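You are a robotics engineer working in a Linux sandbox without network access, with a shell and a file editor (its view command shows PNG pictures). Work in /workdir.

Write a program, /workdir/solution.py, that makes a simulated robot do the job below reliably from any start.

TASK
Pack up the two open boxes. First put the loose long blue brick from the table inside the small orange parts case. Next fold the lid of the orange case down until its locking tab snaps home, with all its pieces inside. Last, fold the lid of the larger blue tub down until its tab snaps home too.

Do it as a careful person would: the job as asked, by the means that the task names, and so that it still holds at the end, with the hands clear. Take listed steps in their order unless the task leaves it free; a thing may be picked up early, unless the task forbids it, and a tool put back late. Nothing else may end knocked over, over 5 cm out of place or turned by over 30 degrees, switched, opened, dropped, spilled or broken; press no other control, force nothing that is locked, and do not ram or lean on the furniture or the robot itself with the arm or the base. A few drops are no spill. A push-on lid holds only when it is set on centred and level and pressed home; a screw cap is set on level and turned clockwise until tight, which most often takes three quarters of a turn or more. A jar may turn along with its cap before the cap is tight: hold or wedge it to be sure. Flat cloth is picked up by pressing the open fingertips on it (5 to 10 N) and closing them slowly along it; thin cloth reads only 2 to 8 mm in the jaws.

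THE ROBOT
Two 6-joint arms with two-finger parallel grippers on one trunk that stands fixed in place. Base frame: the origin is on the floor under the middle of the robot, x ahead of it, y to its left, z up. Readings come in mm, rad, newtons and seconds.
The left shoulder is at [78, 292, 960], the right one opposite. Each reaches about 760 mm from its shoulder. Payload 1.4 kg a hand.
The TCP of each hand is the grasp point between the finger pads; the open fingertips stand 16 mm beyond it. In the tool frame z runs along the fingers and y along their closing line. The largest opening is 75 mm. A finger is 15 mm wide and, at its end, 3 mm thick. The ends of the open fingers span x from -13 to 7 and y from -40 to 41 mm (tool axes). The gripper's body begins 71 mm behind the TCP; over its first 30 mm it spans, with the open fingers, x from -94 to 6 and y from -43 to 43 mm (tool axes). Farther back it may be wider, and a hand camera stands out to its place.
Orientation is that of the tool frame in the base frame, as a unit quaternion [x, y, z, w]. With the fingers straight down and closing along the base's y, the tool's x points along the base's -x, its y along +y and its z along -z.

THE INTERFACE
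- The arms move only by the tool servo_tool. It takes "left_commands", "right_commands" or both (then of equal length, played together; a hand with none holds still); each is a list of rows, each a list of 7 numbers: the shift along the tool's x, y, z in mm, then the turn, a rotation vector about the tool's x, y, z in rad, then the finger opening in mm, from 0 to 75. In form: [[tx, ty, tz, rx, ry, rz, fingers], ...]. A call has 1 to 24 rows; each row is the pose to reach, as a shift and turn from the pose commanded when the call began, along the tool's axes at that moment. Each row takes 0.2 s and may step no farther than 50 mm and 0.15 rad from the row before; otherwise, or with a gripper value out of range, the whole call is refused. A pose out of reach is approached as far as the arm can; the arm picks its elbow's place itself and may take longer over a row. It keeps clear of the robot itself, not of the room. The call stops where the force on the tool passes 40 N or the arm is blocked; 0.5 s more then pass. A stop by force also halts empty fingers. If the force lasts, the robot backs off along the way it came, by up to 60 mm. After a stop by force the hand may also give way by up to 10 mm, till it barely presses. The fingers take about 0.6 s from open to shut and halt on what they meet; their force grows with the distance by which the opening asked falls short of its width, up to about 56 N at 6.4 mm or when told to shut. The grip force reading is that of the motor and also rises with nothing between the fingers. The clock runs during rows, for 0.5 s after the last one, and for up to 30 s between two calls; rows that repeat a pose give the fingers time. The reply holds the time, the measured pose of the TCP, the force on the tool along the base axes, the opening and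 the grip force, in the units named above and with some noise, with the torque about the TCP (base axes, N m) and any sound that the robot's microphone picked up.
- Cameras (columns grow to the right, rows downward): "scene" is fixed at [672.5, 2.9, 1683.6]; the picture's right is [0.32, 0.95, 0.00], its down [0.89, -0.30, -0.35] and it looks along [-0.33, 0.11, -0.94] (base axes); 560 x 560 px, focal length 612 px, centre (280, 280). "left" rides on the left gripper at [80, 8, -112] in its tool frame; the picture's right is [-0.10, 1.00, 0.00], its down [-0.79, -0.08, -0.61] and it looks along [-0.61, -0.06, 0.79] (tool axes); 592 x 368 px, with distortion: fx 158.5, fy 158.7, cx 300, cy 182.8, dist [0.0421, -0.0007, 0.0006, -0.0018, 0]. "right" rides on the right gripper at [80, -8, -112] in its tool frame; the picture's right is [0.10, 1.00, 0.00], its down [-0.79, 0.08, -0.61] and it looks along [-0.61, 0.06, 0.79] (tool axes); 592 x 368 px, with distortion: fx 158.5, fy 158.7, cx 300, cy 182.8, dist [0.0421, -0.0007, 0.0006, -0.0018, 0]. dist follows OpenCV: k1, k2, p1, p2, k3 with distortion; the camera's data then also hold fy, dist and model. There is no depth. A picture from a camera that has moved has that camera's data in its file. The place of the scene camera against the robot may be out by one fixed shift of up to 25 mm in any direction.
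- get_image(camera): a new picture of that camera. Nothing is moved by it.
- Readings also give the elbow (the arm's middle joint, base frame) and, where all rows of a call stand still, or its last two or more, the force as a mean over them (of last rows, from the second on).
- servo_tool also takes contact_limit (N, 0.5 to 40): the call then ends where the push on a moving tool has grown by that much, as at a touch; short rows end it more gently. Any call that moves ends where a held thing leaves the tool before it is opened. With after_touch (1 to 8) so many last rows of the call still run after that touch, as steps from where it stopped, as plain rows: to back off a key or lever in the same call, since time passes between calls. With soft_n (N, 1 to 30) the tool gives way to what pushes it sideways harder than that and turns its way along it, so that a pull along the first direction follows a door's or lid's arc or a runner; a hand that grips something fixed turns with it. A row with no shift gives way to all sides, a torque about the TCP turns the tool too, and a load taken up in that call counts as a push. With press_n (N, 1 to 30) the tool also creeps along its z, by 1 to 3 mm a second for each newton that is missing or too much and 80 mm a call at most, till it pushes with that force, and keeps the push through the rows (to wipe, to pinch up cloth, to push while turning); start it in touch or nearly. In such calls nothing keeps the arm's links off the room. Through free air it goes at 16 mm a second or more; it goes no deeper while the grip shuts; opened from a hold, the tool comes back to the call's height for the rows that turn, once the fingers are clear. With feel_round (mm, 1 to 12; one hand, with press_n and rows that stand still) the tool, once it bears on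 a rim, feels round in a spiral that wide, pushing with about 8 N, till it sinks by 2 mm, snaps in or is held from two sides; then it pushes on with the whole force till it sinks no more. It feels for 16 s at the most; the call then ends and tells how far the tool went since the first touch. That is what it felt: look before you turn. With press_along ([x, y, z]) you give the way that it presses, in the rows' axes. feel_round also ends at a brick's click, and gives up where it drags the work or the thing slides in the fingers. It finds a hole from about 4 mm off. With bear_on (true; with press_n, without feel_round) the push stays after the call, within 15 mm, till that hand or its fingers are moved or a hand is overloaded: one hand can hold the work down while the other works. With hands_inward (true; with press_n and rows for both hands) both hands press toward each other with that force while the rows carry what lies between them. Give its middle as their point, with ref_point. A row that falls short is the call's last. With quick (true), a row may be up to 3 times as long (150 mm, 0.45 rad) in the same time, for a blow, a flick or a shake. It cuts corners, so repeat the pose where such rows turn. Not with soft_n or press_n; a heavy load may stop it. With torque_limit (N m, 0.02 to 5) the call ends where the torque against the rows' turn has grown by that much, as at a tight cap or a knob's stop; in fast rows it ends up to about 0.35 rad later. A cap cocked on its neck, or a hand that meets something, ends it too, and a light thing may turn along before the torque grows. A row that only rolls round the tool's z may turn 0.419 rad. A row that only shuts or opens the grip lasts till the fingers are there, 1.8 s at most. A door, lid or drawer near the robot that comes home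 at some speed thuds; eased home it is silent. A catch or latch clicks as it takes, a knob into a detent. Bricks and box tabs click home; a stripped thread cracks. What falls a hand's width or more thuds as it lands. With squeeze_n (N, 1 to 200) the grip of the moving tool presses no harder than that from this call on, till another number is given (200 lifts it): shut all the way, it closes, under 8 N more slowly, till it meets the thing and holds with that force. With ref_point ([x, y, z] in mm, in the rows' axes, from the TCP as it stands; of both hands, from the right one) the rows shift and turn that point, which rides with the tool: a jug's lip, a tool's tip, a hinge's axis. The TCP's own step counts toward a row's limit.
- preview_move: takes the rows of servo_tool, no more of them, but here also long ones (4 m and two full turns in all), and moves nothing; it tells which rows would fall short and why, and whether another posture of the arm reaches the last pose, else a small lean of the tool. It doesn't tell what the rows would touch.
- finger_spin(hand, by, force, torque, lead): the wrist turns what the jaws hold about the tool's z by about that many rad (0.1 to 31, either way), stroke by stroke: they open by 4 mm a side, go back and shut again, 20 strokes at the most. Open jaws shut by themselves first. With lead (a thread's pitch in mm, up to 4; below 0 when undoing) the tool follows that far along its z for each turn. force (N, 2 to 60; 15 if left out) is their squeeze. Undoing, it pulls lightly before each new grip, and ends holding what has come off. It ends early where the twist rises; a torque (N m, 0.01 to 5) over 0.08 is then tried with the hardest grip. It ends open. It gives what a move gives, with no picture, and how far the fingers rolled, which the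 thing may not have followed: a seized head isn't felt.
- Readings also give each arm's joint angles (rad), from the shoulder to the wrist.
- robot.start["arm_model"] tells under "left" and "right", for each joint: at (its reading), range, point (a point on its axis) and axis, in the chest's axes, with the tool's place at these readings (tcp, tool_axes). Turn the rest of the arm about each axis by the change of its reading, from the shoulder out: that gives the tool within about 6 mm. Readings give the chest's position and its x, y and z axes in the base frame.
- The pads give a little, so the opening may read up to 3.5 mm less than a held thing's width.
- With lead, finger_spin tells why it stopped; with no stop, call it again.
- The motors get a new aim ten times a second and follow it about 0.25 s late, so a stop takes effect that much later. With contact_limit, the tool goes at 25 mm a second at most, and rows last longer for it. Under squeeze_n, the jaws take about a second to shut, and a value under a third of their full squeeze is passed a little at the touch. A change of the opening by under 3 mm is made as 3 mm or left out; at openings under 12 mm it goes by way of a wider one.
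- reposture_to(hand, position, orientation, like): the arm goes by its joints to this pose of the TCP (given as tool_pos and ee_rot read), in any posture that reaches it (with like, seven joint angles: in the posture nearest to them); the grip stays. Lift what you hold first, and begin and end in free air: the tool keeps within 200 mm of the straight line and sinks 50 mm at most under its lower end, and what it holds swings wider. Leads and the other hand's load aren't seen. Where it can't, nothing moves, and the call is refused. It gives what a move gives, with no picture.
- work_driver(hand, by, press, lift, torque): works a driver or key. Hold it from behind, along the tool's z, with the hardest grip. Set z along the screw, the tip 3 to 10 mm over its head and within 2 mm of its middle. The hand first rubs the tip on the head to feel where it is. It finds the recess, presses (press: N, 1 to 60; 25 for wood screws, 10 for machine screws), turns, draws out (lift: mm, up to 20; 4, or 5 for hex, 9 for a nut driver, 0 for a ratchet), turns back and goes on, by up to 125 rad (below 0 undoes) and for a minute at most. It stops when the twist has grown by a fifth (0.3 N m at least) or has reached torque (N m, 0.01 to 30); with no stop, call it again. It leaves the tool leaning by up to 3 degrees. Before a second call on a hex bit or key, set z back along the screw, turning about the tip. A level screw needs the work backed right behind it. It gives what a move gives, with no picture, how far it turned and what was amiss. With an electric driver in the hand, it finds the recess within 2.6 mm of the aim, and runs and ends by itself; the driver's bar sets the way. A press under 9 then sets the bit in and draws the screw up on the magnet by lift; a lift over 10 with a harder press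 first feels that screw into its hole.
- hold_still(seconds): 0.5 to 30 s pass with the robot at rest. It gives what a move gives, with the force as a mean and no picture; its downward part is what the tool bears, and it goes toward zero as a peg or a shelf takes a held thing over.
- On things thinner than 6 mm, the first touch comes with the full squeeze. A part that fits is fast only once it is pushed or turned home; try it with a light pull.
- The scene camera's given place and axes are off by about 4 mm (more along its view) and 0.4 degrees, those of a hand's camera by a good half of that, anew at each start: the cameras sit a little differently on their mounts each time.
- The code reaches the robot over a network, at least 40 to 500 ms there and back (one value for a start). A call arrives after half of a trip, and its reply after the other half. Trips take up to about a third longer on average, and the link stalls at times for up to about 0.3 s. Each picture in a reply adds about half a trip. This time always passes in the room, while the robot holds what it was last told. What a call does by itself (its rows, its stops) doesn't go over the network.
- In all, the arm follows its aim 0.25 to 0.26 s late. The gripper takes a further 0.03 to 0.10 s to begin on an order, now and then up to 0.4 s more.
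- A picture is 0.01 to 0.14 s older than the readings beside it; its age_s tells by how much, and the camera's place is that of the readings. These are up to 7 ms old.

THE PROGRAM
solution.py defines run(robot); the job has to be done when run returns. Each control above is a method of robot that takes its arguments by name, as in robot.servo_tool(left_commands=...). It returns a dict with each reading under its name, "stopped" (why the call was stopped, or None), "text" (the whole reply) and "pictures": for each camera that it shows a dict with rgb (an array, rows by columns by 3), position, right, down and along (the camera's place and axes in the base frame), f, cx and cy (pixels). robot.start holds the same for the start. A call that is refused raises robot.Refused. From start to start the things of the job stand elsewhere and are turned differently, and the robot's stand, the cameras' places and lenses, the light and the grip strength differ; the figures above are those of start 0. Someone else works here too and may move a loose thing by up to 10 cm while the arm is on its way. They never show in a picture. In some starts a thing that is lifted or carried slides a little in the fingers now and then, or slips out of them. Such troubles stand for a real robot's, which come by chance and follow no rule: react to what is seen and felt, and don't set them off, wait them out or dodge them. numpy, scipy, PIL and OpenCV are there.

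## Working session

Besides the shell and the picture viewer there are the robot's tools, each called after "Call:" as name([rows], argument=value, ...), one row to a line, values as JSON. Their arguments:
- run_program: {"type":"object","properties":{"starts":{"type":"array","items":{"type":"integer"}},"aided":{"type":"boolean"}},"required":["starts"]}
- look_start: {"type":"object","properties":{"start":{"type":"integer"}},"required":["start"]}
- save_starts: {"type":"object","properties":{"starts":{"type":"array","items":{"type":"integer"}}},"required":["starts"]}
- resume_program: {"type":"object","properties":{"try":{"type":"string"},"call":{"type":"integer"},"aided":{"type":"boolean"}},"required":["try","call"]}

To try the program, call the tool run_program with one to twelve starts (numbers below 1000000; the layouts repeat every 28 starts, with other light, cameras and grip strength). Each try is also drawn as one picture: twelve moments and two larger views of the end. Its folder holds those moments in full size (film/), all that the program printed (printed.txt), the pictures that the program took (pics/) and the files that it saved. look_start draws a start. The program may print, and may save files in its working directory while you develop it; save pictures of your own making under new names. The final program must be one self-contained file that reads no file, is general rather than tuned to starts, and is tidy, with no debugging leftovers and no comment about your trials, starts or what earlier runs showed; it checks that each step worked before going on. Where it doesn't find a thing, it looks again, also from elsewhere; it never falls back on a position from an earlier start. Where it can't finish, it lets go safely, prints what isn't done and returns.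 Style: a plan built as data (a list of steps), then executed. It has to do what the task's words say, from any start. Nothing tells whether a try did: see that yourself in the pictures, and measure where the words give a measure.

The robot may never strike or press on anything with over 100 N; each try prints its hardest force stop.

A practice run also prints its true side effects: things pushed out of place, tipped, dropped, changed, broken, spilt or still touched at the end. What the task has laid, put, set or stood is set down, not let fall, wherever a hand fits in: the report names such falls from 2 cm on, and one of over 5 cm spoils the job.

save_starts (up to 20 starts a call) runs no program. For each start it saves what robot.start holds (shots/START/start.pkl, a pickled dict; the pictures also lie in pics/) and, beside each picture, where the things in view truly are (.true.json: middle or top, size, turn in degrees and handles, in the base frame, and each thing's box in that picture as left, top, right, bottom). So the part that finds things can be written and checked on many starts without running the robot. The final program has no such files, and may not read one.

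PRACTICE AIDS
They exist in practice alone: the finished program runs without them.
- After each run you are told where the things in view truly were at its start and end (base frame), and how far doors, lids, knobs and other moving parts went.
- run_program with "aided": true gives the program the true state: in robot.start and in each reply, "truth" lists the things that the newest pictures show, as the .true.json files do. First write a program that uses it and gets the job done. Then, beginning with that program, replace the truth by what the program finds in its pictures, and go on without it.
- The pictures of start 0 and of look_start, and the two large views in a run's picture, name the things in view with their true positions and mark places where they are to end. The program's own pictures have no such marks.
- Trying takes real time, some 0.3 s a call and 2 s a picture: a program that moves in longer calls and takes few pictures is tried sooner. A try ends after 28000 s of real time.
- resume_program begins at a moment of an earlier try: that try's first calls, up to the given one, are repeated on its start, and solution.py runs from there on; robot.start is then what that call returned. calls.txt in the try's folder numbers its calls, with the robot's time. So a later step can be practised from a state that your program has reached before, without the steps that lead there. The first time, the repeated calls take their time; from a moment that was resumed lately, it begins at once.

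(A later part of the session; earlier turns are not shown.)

```bash
cd /workdir && ls && cat mk.sh && wc -l src/*.py dev/z_debug.py && cat src/a_head.py src/b_see.py
```

```text
__pycache__
chk.py
dev
mk.sh
pics
runs
shots
solution.py
src
start0
t.py
t_brick.py
t_scene.py
v
#!/bin/sh
cd /workdir
if [ "$1" = final ]; then cat src/*.py > solution.py; else cat src/*.py dev/z_debug.py > solution.py; fi
python -m py_compile solution.py && wc -l solution.py
  130 src/a_head.py
  370 src/b_see.py
  349 src/c_arm.py
  362 src/d_steps.py
   73 dev/z_debug.py
 1284 total
"""Put the loose brick into the orange case, then shut the case and the blue tub.

The scene camera finds the things, the hand cameras tie them to the hands. The
boxes are light and their hinges stiff, so a lid is pinched by its side edge and
turned about its hinge, then laid down and pressed home at its tab.
Units are mm, N and degrees; poses are (rotation matrix, position) in the base frame.
"""
import copy
import itertools
from dataclasses import dataclass, replace

import cv2
import numpy as np
from scipy.optimize import least_squares
from scipy.sparse.csgraph import dijkstra
from scipy.spatial.transform import Rotation

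UP = np.array([0.0, 0.0, 1.0])
TABLE = 760.0
BRICK = np.array([32.0, 16.0, 10.0])
FLOOR = 4.0
LID_GAP = 3.0
LID_OPEN = 115.0
LID_AJAR = 45.0
LID_DOWN = 2.6


class Failed(Exception):
    """A step did not work."""


# ---------------------------------------------------------------- geometry

def unit(v):
    return np.asarray(v, float) / np.linalg.norm(v)


def turn(rotvec):
    return cv2.Rodrigues(np.asarray(rotvec, float))[0]


def rotvec(R):
    return Rotation.from_matrix(R).as_rotvec()


def heading(angle):
    return np.array([np.cos(np.radians(angle)), np.sin(np.radians(angle)), 0.0])


def bearing(v):
    return float(np.degrees(np.arctan2(v[1], v[0])))


def wrap(angle, period=360.0):
    return (angle + period / 2) % period - period / 2


def grid(*axes):
    return np.array(list(itertools.product(*axes)), float)


@dataclass(frozen=True)
class Box:
    """A hinged box. Its own x runs along the hinge, its y toward the hinge."""
    name: str
    half: tuple
    height: float
    hues: tuple
    clear: bool
    centre: np.ndarray = None
    yaw: float = 0.0
    lid: float = LID_OPEN
    bare: np.ndarray = None  # how pale a clear-lidded box looks while it is open

    @property
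    def axes(self):
        return turn(UP * np.radians(self.yaw))

    @property
    def lid_length(self):
        return 2 * self.half[1] + 3

    def world(self, points):
        return np.asarray(points, float) @ self.axes.T + self.centre

    def holds(self, point, margin=0.0):
        return np.all(np.abs((point - self.centre) @ self.axes)[:2] < np.array(self.half) + margin)

    def lid_axes(self, angle):
        """Columns: along the hinge, from the free edge to the hinge, out of the lid's top."""
        return self.axes @ turn([-np.radians(angle), 0, 0])

    def on_lid(self, points, angle):
        """Points given as (along the hinge, out from the hinge, above the lid)."""
        hinge = self.world([0, self.half[1] + 3, self.height + 2])
        return (np.asarray(points, float) * [1, -1, 1]) @ self.lid_axes(angle).T + hinge

    @property
    def down(self):
        return self.lid < LID_AJAR

    @property
    def covered(self):
        """Whether the lid hides the rim."""
        return self.down and not self.clear

    def outline(self, spacing=5.0):
        """Points along the rim, or along the edge of a lid that hides it, and the direction at each."""
        a, b = self.half[0] - 1, self.half[1] - 1
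        along, across = (np.linspace(9 - h, h - 9, int(2 * h / spacing)) for h in (a, b))
        if self.covered:
            first = self.on_lid(grid(along, [LID_GAP, self.lid_length], [1]), self.lid)
            second = self.on_lid(grid([-a - 1, a + 1], across + b + 4, [1]), self.lid)
        else:
            first = self.world(grid(along, [-b, b], [self.height]))
            divider = [grid([0], across, [self.height - 3])] * self.clear
            second = self.world(np.vstack([grid([-a, a], across, [self.height]), *divider]))
        return np.vstack([first, second]), np.repeat(self.axes.T[:2], [len(first), len(second)], axis=0)


BOXES = {"case": Box("orange case", (75.0, 55.0), 40.0, (5, 42), True),
         "tub": Box("blue tub", (105.0, 75.0), 72.0, (195, 255), False)}


@dataclass(frozen=True)
class Brick:
    centre: np.ndarray
    yaw: float
    size: np.ndarray


# ---------------------------------------------------------------- seeing

STRIPS = np.arange(48.0, -49.0, -8.0)  # across the case, from its hinge to its front


class View:
    """A picture with the pose and lens of its camera."""

    def __init__(self, picture):
        self.rgb = np.asarray(picture["rgb"], np.float32)
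        self.hsv = cv2.split(cv2.cvtColor(cv2.GaussianBlur(self.rgb, (0, 0), 0.7) / 255, cv2.COLOR_RGB2HSV))
        axes = np.column_stack([picture["right"], picture["down"], picture["along"]])
        self.R = Rotation.from_matrix(axes).as_matrix()
        self.p = np.array(picture["position"], float)
        self.focal = np.array([picture["f"], picture.get("fy", picture["f"])], float)
        self.middle = np.array([picture["cx"], picture["cy"]], float) - 0.5
        self.dist = np.array(picture.get("dist", np.zeros(5)), float)

    def corrected(self, tcp, error):
        """The same picture with the camera's pose turned about the tcp and shifted by a hand's error."""
        view = copy.copy(self)
        view.R, view.p = error[0] @ self.R, tcp + error[1] + error[0] @ (self.p - tcp)
        return view

    def pixels(self, local):
        """Pixels of points that are given in the camera's axes."""
        xy = local[..., :2] / np.maximum(local[..., 2:], 1.0)
        x, y = xy[..., 0], xy[..., 1]
        k1, k2, p1, p2, k3 = self.dist
        r = np.minimum(x * x + y * y, 9.0)
        gain = 1 + r * (k1 + r * (k2 + r * k3))
        bent = [x * gain + 2 * p1 * x * y + p2 * (r + 2 * x * x),
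                y * gain + 2 * p2 * x * y + p1 * (r + 2 * y * y)]
        return np.stack(bent, -1) * self.focal + self.middle

    def project(self, points):
        return self.pixels((np.asarray(points, float) - self.p) @ self.R)

    def on_level(self, uv, z):
        """Where the rays through these pixels meet the height z."""
        flat = (np.asarray(uv, float) - self.middle) / self.focal
        flat = cv2.undistortPoints(flat.reshape(-1, 1, 2), np.eye(3), self.dist).reshape(-1, 2)
        rays = np.column_stack([flat, np.ones(len(flat))]) @ self.R.T
        return self.p + rays * ((z - self.p[2]) / np.minimum(rays[:, 2:], -0.02))

    def inside(self, uv, margin=2):
        return np.all((uv > margin) & (uv < np.array(self.rgb.shape[1::-1]) - 1 - margin), axis=-1)

    def coloured(self, hues, saturation=0.3):
        hue, purity, value = self.hsv
        return np.float32((hue > hues[0]) & (hue < hues[1]) & (purity > saturation) & (value > 0.1))

    def blueness(self):
        red, _, blue = cv2.split(cv2.GaussianBlur(self.rgb, (0, 0), 0.6))
        return (blue - red) / (blue + red + 30)

    def blue(self, least):
        _, green, blue = cv2.split(cv2.GaussianBlur(self.rgb, (0, 0), 0.6))
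        return (self.blueness() > least) & (blue > (1.05 + least / 2) * green) & (blue > 30)

    def brightness(self):
        return np.log(self.rgb.mean(axis=2) + 15)


def sample(image, uv, outside=0.0):
    """The image's values at an array of pixels."""
    where = np.clip(uv, -9, 9999).astype(np.float32)
    where = where.reshape(len(where), -1, 2)
    values = cv2.remap(image, where, None, cv2.INTER_LINEAR, borderValue=(outside,) * 3)
    return values.reshape(uv.shape[:-1] + image.shape[2:])


def ridges(brightness, sigma=1.0):
    """Second derivatives (xx, xy, yy), positive on thin bright lines."""
    smooth = cv2.GaussianBlur(brightness, (0, 0), sigma)
    return np.dstack([cv2.Sobel(smooth, cv2.CV_32F, 2 - k, k) / -4 for k in range(3)])


def edges(rgb, sigma=1.0):
    """Products of first derivatives (xx, xy, yy), large across a change of colour."""
    smooth = cv2.GaussianBlur(np.log(rgb + 15), (0, 0), sigma)
    dx, dy = (cv2.Sobel(smooth, cv2.CV_32F, 1 - k, k) / 8 for k in range(2))
    return np.dstack([np.sum(u * v, axis=2) for u, v in ((dx, dx), (dx, dy), (dy, dy))])


def saturate(ridge):
    return np.maximum(ridge, 0) / (np.abs(ridge) + 0.03)


def search_rim(view, box):
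    """The few best places and yaws (up to half a turn) for the box's rim, with their scores."""
    step, n = 1.6, 640
    middle = np.array([520.0, 0.0, TABLE + box.height])
    offsets = (np.dstack([*np.meshgrid(np.arange(n), np.arange(n)), np.full((n, n), n // 2)]) - n // 2) * step
    uv = view.project(middle + offsets)
    top = np.dstack([sample(view.brightness(), uv), sample(view.coloured(box.hues), uv), view.inside(uv, 4)])
    a, b = (int(round((h - 1) / step)) for h in box.half)
    found = []
    for yaw in np.arange(0, 180, 3.0):
        spin = cv2.getRotationMatrix2D((n // 2, n // 2), yaw, 1)
        light, colour, seen = cv2.split(cv2.warpAffine(top.astype(np.float32), spin, (n, n)))
        lines = saturate(ridges(light)[..., ::2]) * colour[..., None]
        lines = np.where(seen[..., None] > 0.99, lines, 0.25).astype(np.float32)
        across = cv2.blur(cv2.dilate(lines[..., 0], np.ones((1, 3))), (1, 2 * b - 10))
        along = cv2.blur(cv2.dilate(lines[..., 1], np.ones((3, 1))), (2 * a - 10, 1))
        across, along = cv2.dilate(across, np.ones((1, 3))), cv2.dilate(along, np.ones((3, 1)))
        sides = [np.roll(along, s, 0) for s in (-b, b)]
        sides += [np.roll(across, s, 1) for s in ((-a, 0, a) if box.clear else (-a, a))]
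        filled = cv2.blur(colour + 0.7 * (1 - seen), (2 * a, 2 * b))
        score = np.float32(sum(sides) / len(sides) * np.minimum(filled / 0.8, 1) ** 2)
        for _ in range(3):
            row, col = np.unravel_index(np.argmax(score), score.shape)
            spot = middle + turn(UP * np.radians(yaw)) @ offsets[row, col]
            found.append((score[row, col], replace(box, centre=spot - UP * box.height, yaw=yaw)))
            cv2.circle(score, (int(col), int(row)), 6, 0.0, -1)
    return sorted(found, key=lambda pair: -pair[0])[:12]


def rim_match(view, box, to_camera, spread):
    """Fit the box's rim to the thin bright lines of a picture.

    to_camera(x, points) puts points in the camera's axes for each row x of unknowns,
    which are expected within spread. Gives the best x and the share of the rim found.
    """
    points, ways = box.outline()
    curve = edges(view.rgb) if box.covered else ridges(view.brightness())
    colour = cv2.dilate(view.coloured(box.hues, 0.2), np.ones((3, 3)))

    def outline(x, every=1):
        uv = view.pixels(to_camera(x, points[::every]))
        way = view.pixels(to_camera(x, (points + ways)[::every])) - uv
        return uv, way[..., ::-1] * [1, -1] / (np.linalg.norm(way, axis=-1, keepdims=True) + 1e-9)

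    def strength(h, nx, ny):
        return saturate(h[..., 0] * nx * nx + 2 * h[..., 1] * nx * ny + h[..., 2] * ny * ny)

    def settle(x):
        for reach in (3.0, 2.0, 1.5):
            uv, normal = (a[0] for a in outline(x[None]))
            steps = np.linspace(-reach, reach, 25)
            probes = uv[:, None] + normal[:, None] * steps[:, None]
            found = strength(sample(curve, probes), normal[:, :1], normal[:, 1:]) * sample(colour, probes)
            peak = np.argmax(found * np.exp(-0.3 * (steps / reach) ** 2), axis=1)
            weight = found[np.arange(len(uv)), peak] * (peak % 24 > 0)
            aims = uv + normal * steps[peak, None]
            x = least_squares(
                lambda x: np.r_[weight * np.sum((view.pixels(to_camera(x[None], points))[0] - aims) * normal, 1),
                                0.5 * x / spread], x, x_scale=spread, loss="soft_l1", f_scale=0.5).x
        uv, normal = (a[0] for a in outline(x[None]))
        seen = view.inside(uv)
        found = strength(sample(curve, uv), *normal.T) * sample(colour, uv)
        return np.where(seen, found, 0.25).mean(), np.sum(seen & (found > 0.25)) / max(seen.sum(), len(uv) / 2), x

    angles = np.arange(12) * np.pi / 12
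    lines = [np.float32(strength(curve, np.cos(t), np.sin(t)) * colour) for t in angles]
    rng = np.random.default_rng(0)
    tries = rng.normal(size=(12000, len(spread))) * spread
    height, width = colour.shape
    for slack in (5, 4, 3, 2, 2, 1, 1, 1):
        disc = cv2.getStructuringElement(cv2.MORPH_ELLIPSE, (2 * slack - 1,) * 2)
        wide = np.stack([cv2.GaussianBlur(cv2.dilate(m, disc), (0, 0), 0.5 * slack) for m in lines])
        uv, normal = outline(tries, 2)
        kind = np.round(np.arctan2(normal[..., 1], normal[..., 0]) * 12 / np.pi).astype(int) % 12
        col, row = np.moveaxis(np.clip(np.round(uv), 0, [width - 1, height - 1]).astype(int), -1, 0)
        score = np.where(view.inside(uv), wide[kind, row, col], 0.2).mean(axis=1)
        best = tries[np.argsort(0.002 * np.sum((tries / spread) ** 2, axis=1) - score)[:120]]
        jitter = rng.multivariate_normal(np.zeros(len(spread)), np.cov(best.T), 4000) * 0.5
        tries = np.vstack([best, best[rng.integers(len(best), size=len(jitter))] + jitter])
    _, share, x = max((settle(x) for x in best[:3]), key=lambda fit: fit[0])
    return x, share


def track_box(view, box, shift=8.0, twist=4.0):
    """The box as the scene camera shows it near the given place, and the share of its rim found.

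    Its height is fitted too, as the camera's own height is not known exactly.
    """
    sight = (box.centre - view.p) / (box.centre - view.p)[2]
    moves = np.array([[1, 0, 0], [0, 1, 0], sight])

    def to_camera(x, points):
        spins = Rotation.from_rotvec(np.radians(x[:, 3:]) * UP).as_matrix()
        moved = (points - box.centre) @ spins.transpose(0, 2, 1) + box.centre + (x[:, :3] @ moves)[:, None]
        return (moved - view.p) @ view.R

    x, share = rim_match(view, box, to_camera, np.array([shift, shift, 12.0, twist]))
    return replace(box, centre=box.centre + x[:3] @ moves, yaw=box.yaw + x[3]), share


def standing_out(view, box, part, beside):
    """How clearly a part has the box's colour while the places on both sides of it differ."""
    smooth = np.log(view.rgb + 20)
    uv = view.project(part)
    if not view.inside(uv).all():
        return 0.0
    own = sample(smooth, uv).mean(axis=0)
    others = [np.linalg.norm(sample(smooth, view.project(b)).mean(axis=0) - own) for b in beside]
    return min(others) * sample(view.coloured(box.hues), uv).mean()


def tab_sign(view, box):
    """How clearly the picture shows the lid's tab in its place."""
    patch = grid([-4, 0, 4], box.lid_length + np.array([4, 7, 10]), [0])
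    return standing_out(view, box, box.on_lid(patch * [3.5, 1, 1], box.lid),
                        [box.on_lid(patch + [s, 0, 0], box.lid) for s in (-30, 30)])


def paleness(view, case):
    """How pale the case looks in each strip. Its clear lid pales what it covers."""
    red, _, blue = sample(view.rgb, view.project(case.world(grid(np.arange(-66, 67, 3), STRIPS, [case.height])))).T
    return np.percentile(np.log((blue + 15) / (red + 15)).reshape(-1, len(STRIPS)), 35, axis=0)


def veil_sign(view, case):
    """How well the strips that have grown pale agree with those that lie behind the lid."""
    edge = view.project(case.on_lid([0, case.lid_length, 0], case.lid))
    reach = (view.on_level(edge, case.centre[2] + case.height)[0] - case.centre) @ case.axes[:, 1]
    return np.clip((paleness(view, case) - case.bare) / 0.22 - 1, -1, 1)[STRIPS > reach].sum()


def silhouette(view, box):
    """A mask of the box with its lid."""
    a, b = box.half
    mask = np.zeros(view.rgb.shape[:2], np.uint8)
    for part in (box.world(grid([2 - a, a - 2], [2 - b, b - 2], [0, box.height])),
                 box.on_lid(grid([-a, a], [0, box.lid_length], [-1.5, 1.5]), box.lid)):
        hull = cv2.convexHull(np.round(view.project(part) * 8).astype(np.int32))
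        cv2.fillConvexPoly(mask, hull, 1, shift=3)
    return mask > 0


def overlap(view, box):
    """How well the box's silhouette agrees with the pixels of its colour, from 0 to 1."""
    model, seen = silhouette(view, box), view.coloured(box.hues) > 0
    return np.sum(model & seen) / max(np.sum(model | seen), 1)


def looks_plain(view, tub):
    """Whether the tub's top is one plain face, with none of the edges of its inside."""
    a, change = tub.half[0] - 10, edges(view.rgb)
    uv = view.project(tub.on_lid(grid(np.arange(-a, a + 1, 2), np.arange(13, tub.lid_length - 9, 2), [1]), LID_DOWN))
    seen = uv[view.inside(uv)]
    return len(seen) > 100 and np.percentile(sample(change[..., 0] + change[..., 2], seen), 93) < 0.05 ** 2


def with_lid_as_seen(view, box):
    """The box with its lid at the angle that the picture shows."""
    down, *raised = (replace(box, lid=lid) for lid in (LID_DOWN, *np.arange(LID_OPEN, LID_AJAR, -4)))
    if box.clear:
        return max([down, *raised], key=lambda b: tab_sign(view, b) + veil_sign(view, b) / 4 + 0.15 * (b.lid == box.lid))
    return down if looks_plain(view, box) else max(raised, key=lambda b: overlap(view, b) + 0.03 * tab_sign(view, b))


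def knuckle_sign(view, box):
    patch = grid([-3, 0, 3], box.half[1] + np.array([3.0, 4.0]), [box.height + 3])
    return sum(standing_out(view, box, box.world(patch + [s * 45, 0, 0]),
                            [box.world(patch + [s * x, 0, 0]) for x in (25, 65)]) for s in (-1, 1))


def find_box(view, box):
    """The box, searched all over the table, and the share of its rim found."""
    def both_ways(b):
        return [replace(b, yaw=wrap(b.yaw + d)) for d in (0, 180)]

    places = search_rim(view, box)
    if box.clear:
        found, share = track_box(view, places[0][1], 2.5, 1.5)
        return max(both_ways(found), key=lambda b: knuckle_sign(view, b) + tab_sign(view, b)), share
    rated = [(score * overlap(view, b) ** 4, b) for score, place in places for b in both_ways(place)]
    return track_box(view, max(rated, key=lambda pair: pair[0])[1], 2.5, 1.5)


def find_box_again(view, box, lid_known):
    """A known box that may have been moved or had its lid turned, and the share of its outline found."""
    def rating(fit):
        return fit[1] * (1 if box.clear else overlap(view, fit[0]) ** 2)

    states = [box] if box.clear or lid_known else [replace(box, lid=lid) for lid in (LID_OPEN, LID_DOWN)]
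    fits = [track_box(view, state, 12.0, 5.0) for state in states]
    if max(share for _, share in fits) < 0.75:
        fits += [track_box(view, state, 45.0, 12.0) for state in states]
        anew, share = find_box(view, replace(box, lid=LID_OPEN))
        fits.append((replace(box, centre=anew.centre, yaw=box.yaw + wrap(anew.yaw - box.yaw, 180)), share - 0.1))
    return max(((found if lid_known else with_lid_as_seen(view, found), share) for found, share in fits), key=rating)


def find_tray(view):
    """The sorting tray as a block to keep clear of, if it is in view."""
    count, labels, stats, _ = cv2.connectedComponentsWithStats(np.uint8(view.coloured((140, 190), 0.2)))
    if count < 2 or stats[1:, cv2.CC_STAT_AREA].max() < 2000:
        return []
    uv = np.argwhere(labels == 1 + np.argmax(stats[1:, cv2.CC_STAT_AREA]))[:, ::-1]
    (x, y), (length, width), yaw = cv2.minAreaRect(np.float32(view.on_level(uv, TABLE + 26)[:, :2]))
    return [((x, y, TABLE + 13), turn(UP * np.radians(yaw)), (length / 2, width / 2, 13), 0)]


def fit_brick(view, uv, blue, guess):
    """The brick whose outline best matches how blue these pixels are, and the misfit."""
    def misfit(x, size):
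        corners = grid([-0.5, 0.5], [-0.5, 0.5], [-0.5, 0.5]) * size * x[3]
        corners = corners @ turn(UP * np.radians(x[2])).T + [x[0], x[1], guess[2]]
        hull = cv2.convexHull(np.float32(view.project(corners)))[:, 0].astype(float)
        normals = (np.roll(hull, -1, axis=0) - hull)[:, ::-1] * [1, -1]
        normals /= np.linalg.norm(normals, axis=1, keepdims=True) + 1e-9
        outside = np.max(uv @ normals.T - np.sum(hull * normals, axis=1), axis=1)
        return np.r_[0.5 - 0.5 * np.tanh(outside / 1.2) - blue, 8 * (x[3] - 1)]

    fits = []
    for size, handicap in ((BRICK, 1.0), (BRICK[[0, 2, 1]], 1.5)):
        for yaw in (0, 45, 90, 135):
            fit = least_squares(misfit, [guess[0], guess[1], yaw + 360, 1.0], args=(size,), diff_step=1e-4,
                                x_scale=[1, 1, 4, 0.05], bounds=([-np.inf] * 3 + [0.8], [np.inf] * 3 + [1.25]), max_nfev=25)
            fits.append((handicap * 2 * fit.cost / blue.sum(), Brick(np.r_[fit.x[:2], guess[2]], fit.x[2] % 180, size)))
    return min(fits, key=lambda fit: fit[0])


def find_brick(view, plausible):
    """The long blue brick, at a place for which plausible(place) holds, or None."""
    blueness, fits = view.blueness(), []
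    for least in (0.3, 0.1, -0.05):  # glare may leave the brick pale
        mask = view.blue(least)
        count, labels, stats, middles = cv2.connectedComponentsWithStats(np.uint8(mask))
        for label in np.flatnonzero(stats[1:, cv2.CC_STAT_AREA] > 25) + 1:
            guess = view.on_level(middles[label], TABLE + BRICK[2] / 2)[0]
            if not plausible(guess):
                continue
            blob = labels == label
            spots = view.on_level(np.argwhere(blob)[:, ::-1], guess[2])
            around = (cv2.dilate(np.uint8(blob), np.ones((9, 9))) > 0) & ~mask
            if not (22 < max(cv2.minAreaRect(np.float32(spots[:, :2]))[1]) < 70 and around.any()):
                continue
            full, ground = np.median(blueness[blob]), np.median(blueness[around])
            if full - ground > 0.2:
                share = np.clip((blueness[blob | around] - ground) / (full - ground), 0, 1)
                fits.append(fit_brick(view, np.argwhere(blob | around)[:, ::-1].astype(float), share, guess))
        misfit, brick = min(fits, key=lambda fit: fit[0], default=(1.0, None))
        if misfit < 0.08:
            break
    return brick if misfit < 0.15 else None


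def compartment(case, half):
    """Points over the floor of one half (-1 or 1) of the case, a millimetre apart."""
    return case.world(grid(half * np.arange(4, case.half[0] - 3), np.arange(3 - case.half[1], case.half[1] - 2), [FLOOR + 8]))


def emptier_half(view, case):
    tint = np.log(view.rgb[..., 0] + 20) - np.log(view.rgb[..., 1] + 20)
    return min((-1, 1), key=lambda half: sample(tint, view.project(compartment(case, half))).std())


def shows_brick(view, case, empty):
    """Whether the blue brick lies in the case. In the half that was empty, even a pale blue counts."""
    return any(sample(np.float32(view.blue(least)), view.project(compartment(case, half))).sum() > 150
               for half, least in ((empty, 0.0), (-empty, 0.4)))


def hand_error(view, box, tcp, known, spread):
    """How the hand that took this picture truly stands to the box, against its reading tcp.

    Gives the turn and shift from the reading to the truth, sought around the known ones,
    and the share of the rim found.
    """
    def to_camera(x, points):
        spins = Rotation.from_rotvec(x[:, :3]).as_matrix() @ known[0]
        return ((points - (tcp + known[1] + x[:, 3:])[:, None]) @ spins + tcp - view.p) @ view.R

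    x, share = rim_match(view, box, to_camera, np.repeat(spread, 3))
    return (turn(x[:3]) @ known[0], known[1] + x[3:]), share
```

```bash
cd /workdir && cat src/c_arm.py
```

```text
# ---------------------------------------------------------------- the arms

NO_OFFSET = (np.eye(3), np.zeros(3))
HARDEST_PRESS = 32
JOINTS = [0, 1, 3, 4, 5, 6]
STIFFNESS = np.array([80.0, 80.0, 80.0, 20.0, 10.0, 10.0])
TIP = np.array([-3.0, 0.0, 16.0])
PAD = np.array([-1.0, 0.0, 11.0])
CAMERA = np.array([80.0, 0.0, -112.0])
FINGER_BALLS = np.array([(-3, 1, 11, 6), (-5, 3, -2, 9), (-8, 6, -16, 12), (-13, 9, -34, 17), (-18, 13, -56, 21)])
HAND_BALLS = np.array([(x, y, -86, 25) for x in (-15, -45, -76) for y in (-28, 28)]
                      + [(-44, 0, -125, 34), (-44, 0, -166, 36), (15, 0, -135, 14), (48, 0, -132, 14), (87, 0, -125, 24)])


def hand_axes(yaw, lean=0.0):
    """Fingers down with the camera behind them, then leaned forward toward the heading yaw."""
    forward = heading(yaw)
    side = np.cross(UP, forward)
    return turn(-side * np.radians(lean)) @ np.column_stack([-forward, side, -UP])


def pose_with(part, R, point):
    """The pose that has a part of the hand at a point."""
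    return R, point - R @ part


def lowest(R, p):
    """The height of the fingertips' lowest corner."""
    return p[2] + R[2] @ TIP - 8 * abs(R[2, 0])


def angle_about(axis, a, b):
    return np.arctan2(axis @ np.cross(a, b), a @ b - (a @ axis) * (b @ axis))


class Chain:
    """Kinematics of one arm: a yaw joint, three parallel joints and a two-joint wrist."""

    def __init__(self, model, chest):
        self.rest = np.array(model["at"])[JOINTS]
        self.limits = np.array(model["range"])[JOINTS]
        self.points = np.array(model["point"])[JOINTS] + chest
        self.axes = np.array([unit(a) for a in np.array(model["axis"])[JOINTS]])
        self.tcp = np.array(model["tcp"]) + chest
        self.tool = Rotation.from_matrix(np.array(model["tool_axes"]).T).as_matrix()
        self.wrist = self.points[5] + self.axes[5] * (self.axes[5] @ (self.points[4] - self.points[5]))

    def frames(self, q):
        """The tool's pose, and each joint's axis and a point on it."""
        R, shift, axes, points = np.eye(3), np.zeros(3), [], []
        for axis, point, angle in zip(self.axes, self.points, q - self.rest):
            axes.append(R @ axis)
            points.append(R @ point + shift)
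            R = R @ turn(axis * angle)
            shift = points[-1] - R @ point
        return R @ self.tool, R @ self.tcp + shift, np.array(axes), np.array(points)

    def pose(self, q):
        return self.frames(q)[:2]

    def solve(self, R, p, margin=0.08):
        """The joint angles for a tool pose, or None where it is too near the limits of reach."""
        a, c = self.axes, self.points
        whole = R @ self.tool.T
        wrist = p + whole @ (self.wrist - self.tcp)
        yaw = angle_about(a[0], np.cross(a[1], UP), wrist - c[0])
        back = turn(-a[0] * yaw)
        whole, wrist = back @ whole, back @ (wrist - c[0]) + c[0]
        spindle = whole @ a[5]
        sense = a[1] @ np.cross(a[4], a[5])
        swing = np.sign(sense) * (np.arcsin(np.clip(a[1] @ spindle, -1, 1)) - np.arcsin(a[1] @ a[5]))
        pitch = angle_about(a[1], a[5], spindle)
        roll = a[5] @ rotvec(turn(-a[4] * swing) @ turn(-a[1] * pitch) @ whole)
        span = wrist - turn(a[1] * pitch) @ (self.wrist - c[3]) - c[1]
        upper, fore = c[2] - c[1], c[3] - c[2]
        cosine = (span @ span - upper @ upper - fore @ fore) / (2 * np.linalg.norm(upper) * np.linalg.norm(fore))
        if abs(cosine) > np.cos(4 * margin):
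            return None
        elbow = np.arccos(cosine) - angle_about(a[1], upper, fore)
        shoulder = angle_about(a[1], upper + turn(a[1] * elbow) @ fore, span)
        q = self.rest + [yaw, shoulder, elbow, pitch - shoulder - elbow, swing, roll]
        q = wrap(q, 2 * np.pi)
        return q if np.all((q > self.limits[:, 0] + margin) & (q < self.limits[:, 1] - margin)) else None

    def strain(self, q):
        """Zero for an easy posture, about one at the limits."""
        slack = np.minimum(q - self.limits[:, 0], self.limits[:, 1] - q) - [0, 0, 0.5, 0, 0, 0]
        return np.sum(np.clip(1 - slack / 0.35, 0, None) ** 2)

    def yielding(self, q, force):
        """How far the joints must be driven past a contact for the tip to push with this force."""
        R, p, axes, points = self.frames(q)
        return np.cross(axes, p + R @ TIP - points) @ force / 1000 / STIFFNESS

    def balls(self, q, opening):
        """Centres and radii of balls that cover the arm; those of the fingers come first."""
        R, p, axes, points = self.frames(q)
        fingers = [(x, s * (opening / 2 + y), z, r) for x, y, z, r in FINGER_BALLS for s in (-1, 1)]
        hand = np.vstack([fingers, HAND_BALLS])
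        wrist = p + R @ self.tool.T @ (self.wrist - self.tcp)
        out = unit(points[4] - wrist)
        links = [wrist + 68 * out, (wrist + points[3]) / 2 + 48 * out]
        links += list(np.linspace(points[3], points[2], 6))
        return np.vstack([hand[:, :3] @ R.T + p, links]), np.r_[hand[:, 3], np.full(len(links), 43.0)]


class Obstacles:
    """Blocks, each as (centre, axes, half sizes, rounding). The fingers may touch those in handled."""

    def __init__(self, blocks, handled=()):
        self.centres, self.axes, self.halves, self.roundings = (np.array(p, float) for p in zip(*blocks))
        self.handled = np.array([any(np.allclose(block[0], other[0]) for other in handled) for block in blocks])

    def gap(self, centres, radii):
        """The least distance between an arm's balls and the blocks."""
        local = np.abs(np.einsum("bki,kij->bkj", centres[:, None] - self.centres, self.axes)) - self.halves
        distance = np.linalg.norm(np.maximum(local, 0), axis=2) + np.minimum(local.max(axis=2), 0)
        distance[:2 * len(FINGER_BALLS), self.handled] = np.inf
        return np.min(distance - self.roundings - radii[:, None])


TABLE_BLOCK = ((700, 0, TABLE - 50), np.eye(3), (600, 800, 50), 0)


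def wall_blocks(box):
    (a, b), h = box.half, box.height / 2
    walls = [((x, 0), (1.5, b)) for x in ((-a, 0, a) if box.clear else (-a, a))] + [((0, y), (a, 1.5)) for y in (-b, b)]
    return [(box.world([*place, h]), box.axes, (*half, h), 0) for place, half in walls]


def lid_blocks(box):
    axes, length = box.lid_axes(box.lid), box.lid_length
    return [(box.on_lid([0, length / 2, 0], box.lid), axes, (box.half[0], length / 2, 2), 0),
            (box.on_lid([0, length + 6, -5], box.lid), axes, (20, 7, 8), 0)]


def lamp_block(tub):
    """The space beyond the case where the desk lamp's shade hangs."""
    return tub.world([287, 462, 400]), np.eye(3), (0, 0, 55), 68


class Link:
    """The way to the robot. It notes a click whichever call hears it."""

    def __init__(self, robot):
        self.robot, self.start, self.clicked = robot, robot.start, False

    def call(self, control, **arguments):
        try:
            reply = getattr(self.robot, control)(**arguments)
        except self.robot.Refused as refusal:
            raise Failed(f"the robot refuses ({refusal})") from refusal
        self.clicked |= "click" in reply["text"]
        return reply


class Arm:
    """One arm. Poses are those of the true hand among the things; error tells how they differ from readings."""

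    def __init__(self, link, side):
        self.link, self.side, self.reply = link, side, link.start
        self.chain = Chain(link.start["arm_model"][side], np.array(link.start["chest position"]))
        self.error = self.lead = NO_OFFSET
        self.commanded = self.goal = self.reading
        self.opening = 75.0
        self.aligned = self.was_stopped = False

    @property
    def reading(self):
        return Rotation.from_quat(self.reply[self.side + "_ee_rot"]).as_matrix(), np.array(self.reply[self.side + "_tool_pos"])

    @property
    def pose(self):
        R, p = self.reading
        return self.error[0] @ R, p + self.error[1]

    @property
    def joints(self):
        return np.array(self.reply[self.side + "_joint angles"])[JOINTS]

    @property
    def width(self):
        return self.reply[self.side + "_opening"]

    @property
    def tip(self):
        R, p = self.pose
        return p + R @ TIP

    def as_read(self, pose):
        return self.error[0].T @ pose[0], pose[1] - self.error[1]

    def solve(self, pose, margin=0.08):
        return self.chain.solve(*self.as_read(pose), margin)

    def gap(self, q, obstacles, opening):
        centres, radii = self.chain.balls(q, opening)
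        return obstacles.gap(centres + self.error[1], radii)

    def send(self, poses):
        """Command these poses as read, one a row."""
        for first in range(0, len(poses), 16):
            part = poses[first:first + 16]
            R0, p0 = self.commanded
            rows = [[*map(float, R0.T @ (p - p0)), *map(float, rotvec(R0.T @ R)), self.opening] for R, p in part]
            self.reply = self.link.call("servo_tool", **{self.side + "_commands": rows})
            self.commanded = part[-1]
            if self.reply["stopped"] or "out of reach" in self.reply["text"]:
                self.commanded = self.goal = self.reading
                self.lead, self.was_stopped = NO_OFFSET, True
                raise Failed(f"the {self.side} arm stopped short ({self.reply['stopped'] or 'out of reach'})")

    def drive(self, poses, step):
        """Go through poses as read, in rows of at most step mm."""
        rows = [self.commanded]
        for R, p in poses:
            R, p = self.lead[0] @ R, p + self.lead[1]
            R0, p0 = rows[-1]
            spin = rotvec(R0.T @ R)
            count = int(max(np.linalg.norm(p - p0) / step, np.linalg.norm(spin) / min(0.005 * step, 0.12))) + 1
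            rows += [(R0 @ turn(spin * t), p0 + (p - p0) * t) for t in np.arange(1, count + 1) / count]
        self.goal = poses[-1]
        self.send(rows[1:])

    def move(self, *poses, step=12.0):
        self.drive([self.as_read(pose) for pose in poses], step)

    def rise(self, height):
        R, p = self.pose
        self.lead = NO_OFFSET
        self.move((R, p + height * UP))

    def settle(self, tolerance=3.0):
        """Lead the command until the soft joints have really arrived."""
        for _ in range(4):
            R, p = self.reading
            miss, twist = self.goal[1] - p, rotvec(self.goal[0] @ R.T)
            if np.linalg.norm(miss) < tolerance and np.linalg.norm(twist) < 0.03:
                return
            lead = self.lead[1] + 0.8 * miss
            if np.linalg.norm(lead) > 40:
                raise Failed(f"something holds the {self.side} arm back")
            self.lead = (turn(0.6 * twist) @ self.lead[0], lead)
            self.drive([self.goal], 15.0)

    def grip(self, opening):
        self.opening = float(opening)
        self.send([self.commanded] * 3)

    def touch_down(self, level, tolerance=16.0):
        """Lower the fingertips onto what lies at this height, and learn the hand's height from the touch."""
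        R, p = self.goal
        drop = lowest(self.error[0] @ R, p + self.error[1]) - level
        for depth in range(0, 42, 7):
            before = self.reading[1][2]
            self.drive([(R, p - (drop + depth) * UP)], 6.0)
            if depth and before - self.reading[1][2] < 2:
                break
        height = lowest(*self.pose) - level
        if abs(height) > tolerance:
            raise Failed(f"the {self.side} hand meets nothing at the height it expects")
        self.error = self.error[0], self.error[1] - height * UP

    def press_until_click(self):
        """Push straight down, harder and harder, and ease off the same way."""
        joints, (R0, p0), tip = self.joints, self.reading, self.tip
        R1, p1 = self.chain.pose(joints)
        self.lead = NO_OFFSET
        way = [self.reading]
        for force in range(8, HARDEST_PRESS + 1, 4):
            R, p = self.chain.pose(joints + self.chain.yielding(joints, -force * self.error[0].T @ UP))
            pose = R @ R1.T @ R0, p - p1 + p0
            if self.link.clicked or np.linalg.norm((self.tip - tip)[:2]) > 14 or self.chain.solve(*pose, 0.04) is None:
                break
            way.append(pose)
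            self.drive([pose], 8.0)
        self.drive(way[::-1], 20.0)

    def route(self, goal, obstacles):
        """Joint postures that lead to the goal posture clear of the obstacles."""
        start = self.joints
        nodes = [start, goal]
        for R, p in (self.chain.pose(start), self.chain.pose(goal)):
            inward = unit((self.chain.points[0] - p) * [1, 1, 0])
            spots = [p + up * UP + back * inward for up, back in grid([0, 50, 110], [0, 70, 160])[1:]]
            nodes += [q for q in (self.chain.solve(R, spot) for spot in spots) if q is not None]
        nodes += [np.array([yaw, 0.25, 1.6, 1.1, np.pi / 2, 0.0]) for yaw in (start[0], goal[0])]
        allowed = min(25.0, *(self.gap(q, obstacles, self.opening) for q in (start, goal))) - 4
        costs = np.array([[0.05 + np.linalg.norm((a - b) * [1, 1, 0.7, 0.5, 0.4, 0.3]) for a in nodes] for b in nodes])
        checked = {}
        while True:
            previous = dijkstra(costs, indices=1, return_predecessors=True)[1]
            path = [0]
            while path[-1] != 1:
                path.append(previous[path[-1]])
            legs = [tuple(sorted(leg)) for leg in zip(path, path[1:])]
            if all(leg in checked for leg in legs):
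                break
            for i, j in set(legs) - set(checked):
                way = np.linspace(nodes[i], nodes[j], int(costs[i, j] / 0.04) + 3)
                gaps = np.array([self.gap(q, obstacles, self.opening) for q in way])
                checked[i, j] = gaps.min()
                crowding = np.mean(np.clip(1 - gaps / 45, 0, None) ** 2)
                costs[i, j] = costs[j, i] = costs[i, j] * (1 + 8 * crowding) + max(allowed - gaps.min(), 0)
        if min(checked[leg] for leg in legs) < min(allowed, 5):
            raise Failed(f"the {self.side} arm finds no free way")
        return [nodes[i] for i in path]

    def travel(self, pose, obstacles):
        goal = self.solve(pose, 0.03)
        if goal is None:
            raise Failed(f"the {self.side} arm cannot reach that far")
        self.assume(goal, obstacles)

    def park(self, obstacles):
        """Go to the side, out of the scene camera's way."""
        out = 1 if self.side == "left" else -1
        goal = self.chain.solve(hand_axes(30 * out, 10), np.array([280.0, 420.0 * out, 1000.0]))
        if np.abs(goal - self.joints).max() > 0.15:
            self.assume(goal, obstacles)
            if self.was_stopped:  # a stop under load leaves the command off the reading
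                self.commanded, self.was_stopped = self.reading, False

    def assume(self, goal, obstacles):
        """Take up a posture."""
        nodes, poses = self.route(goal, obstacles), []
        for a, b in zip(nodes, nodes[1:]):
            poses += [self.chain.pose(q) for q in np.linspace(a, b, int(np.abs(b - a).max() / 0.07) + 2)[1:]]
        self.lead = NO_OFFSET
        self.drive(poses, 36.0)

    def choose(self, options, obstacles, opening, wanted=25.0):
        """The best of the options (cost, poses): within reach and clear of the obstacles."""
        best, least = None, np.inf
        for cost, poses in sorted(options, key=lambda option: option[0]):
            if cost >= least:
                break
            postures = [self.solve(pose) for pose in poses]
            if any(q is None for q in postures):
                continue
            gap = min(self.gap(q, obstacles, w) for q, w in zip(postures, np.broadcast_to(opening, len(poses))))
            cost += max(map(self.chain.strain, postures)) + 3 * max(1 - gap / wanted, 0) ** 2
            if gap > 0 and cost < least:
                best, least = poses, cost
        if best is None:
            raise Failed(f"the {self.side} arm finds no pose to work from")
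        return best
```

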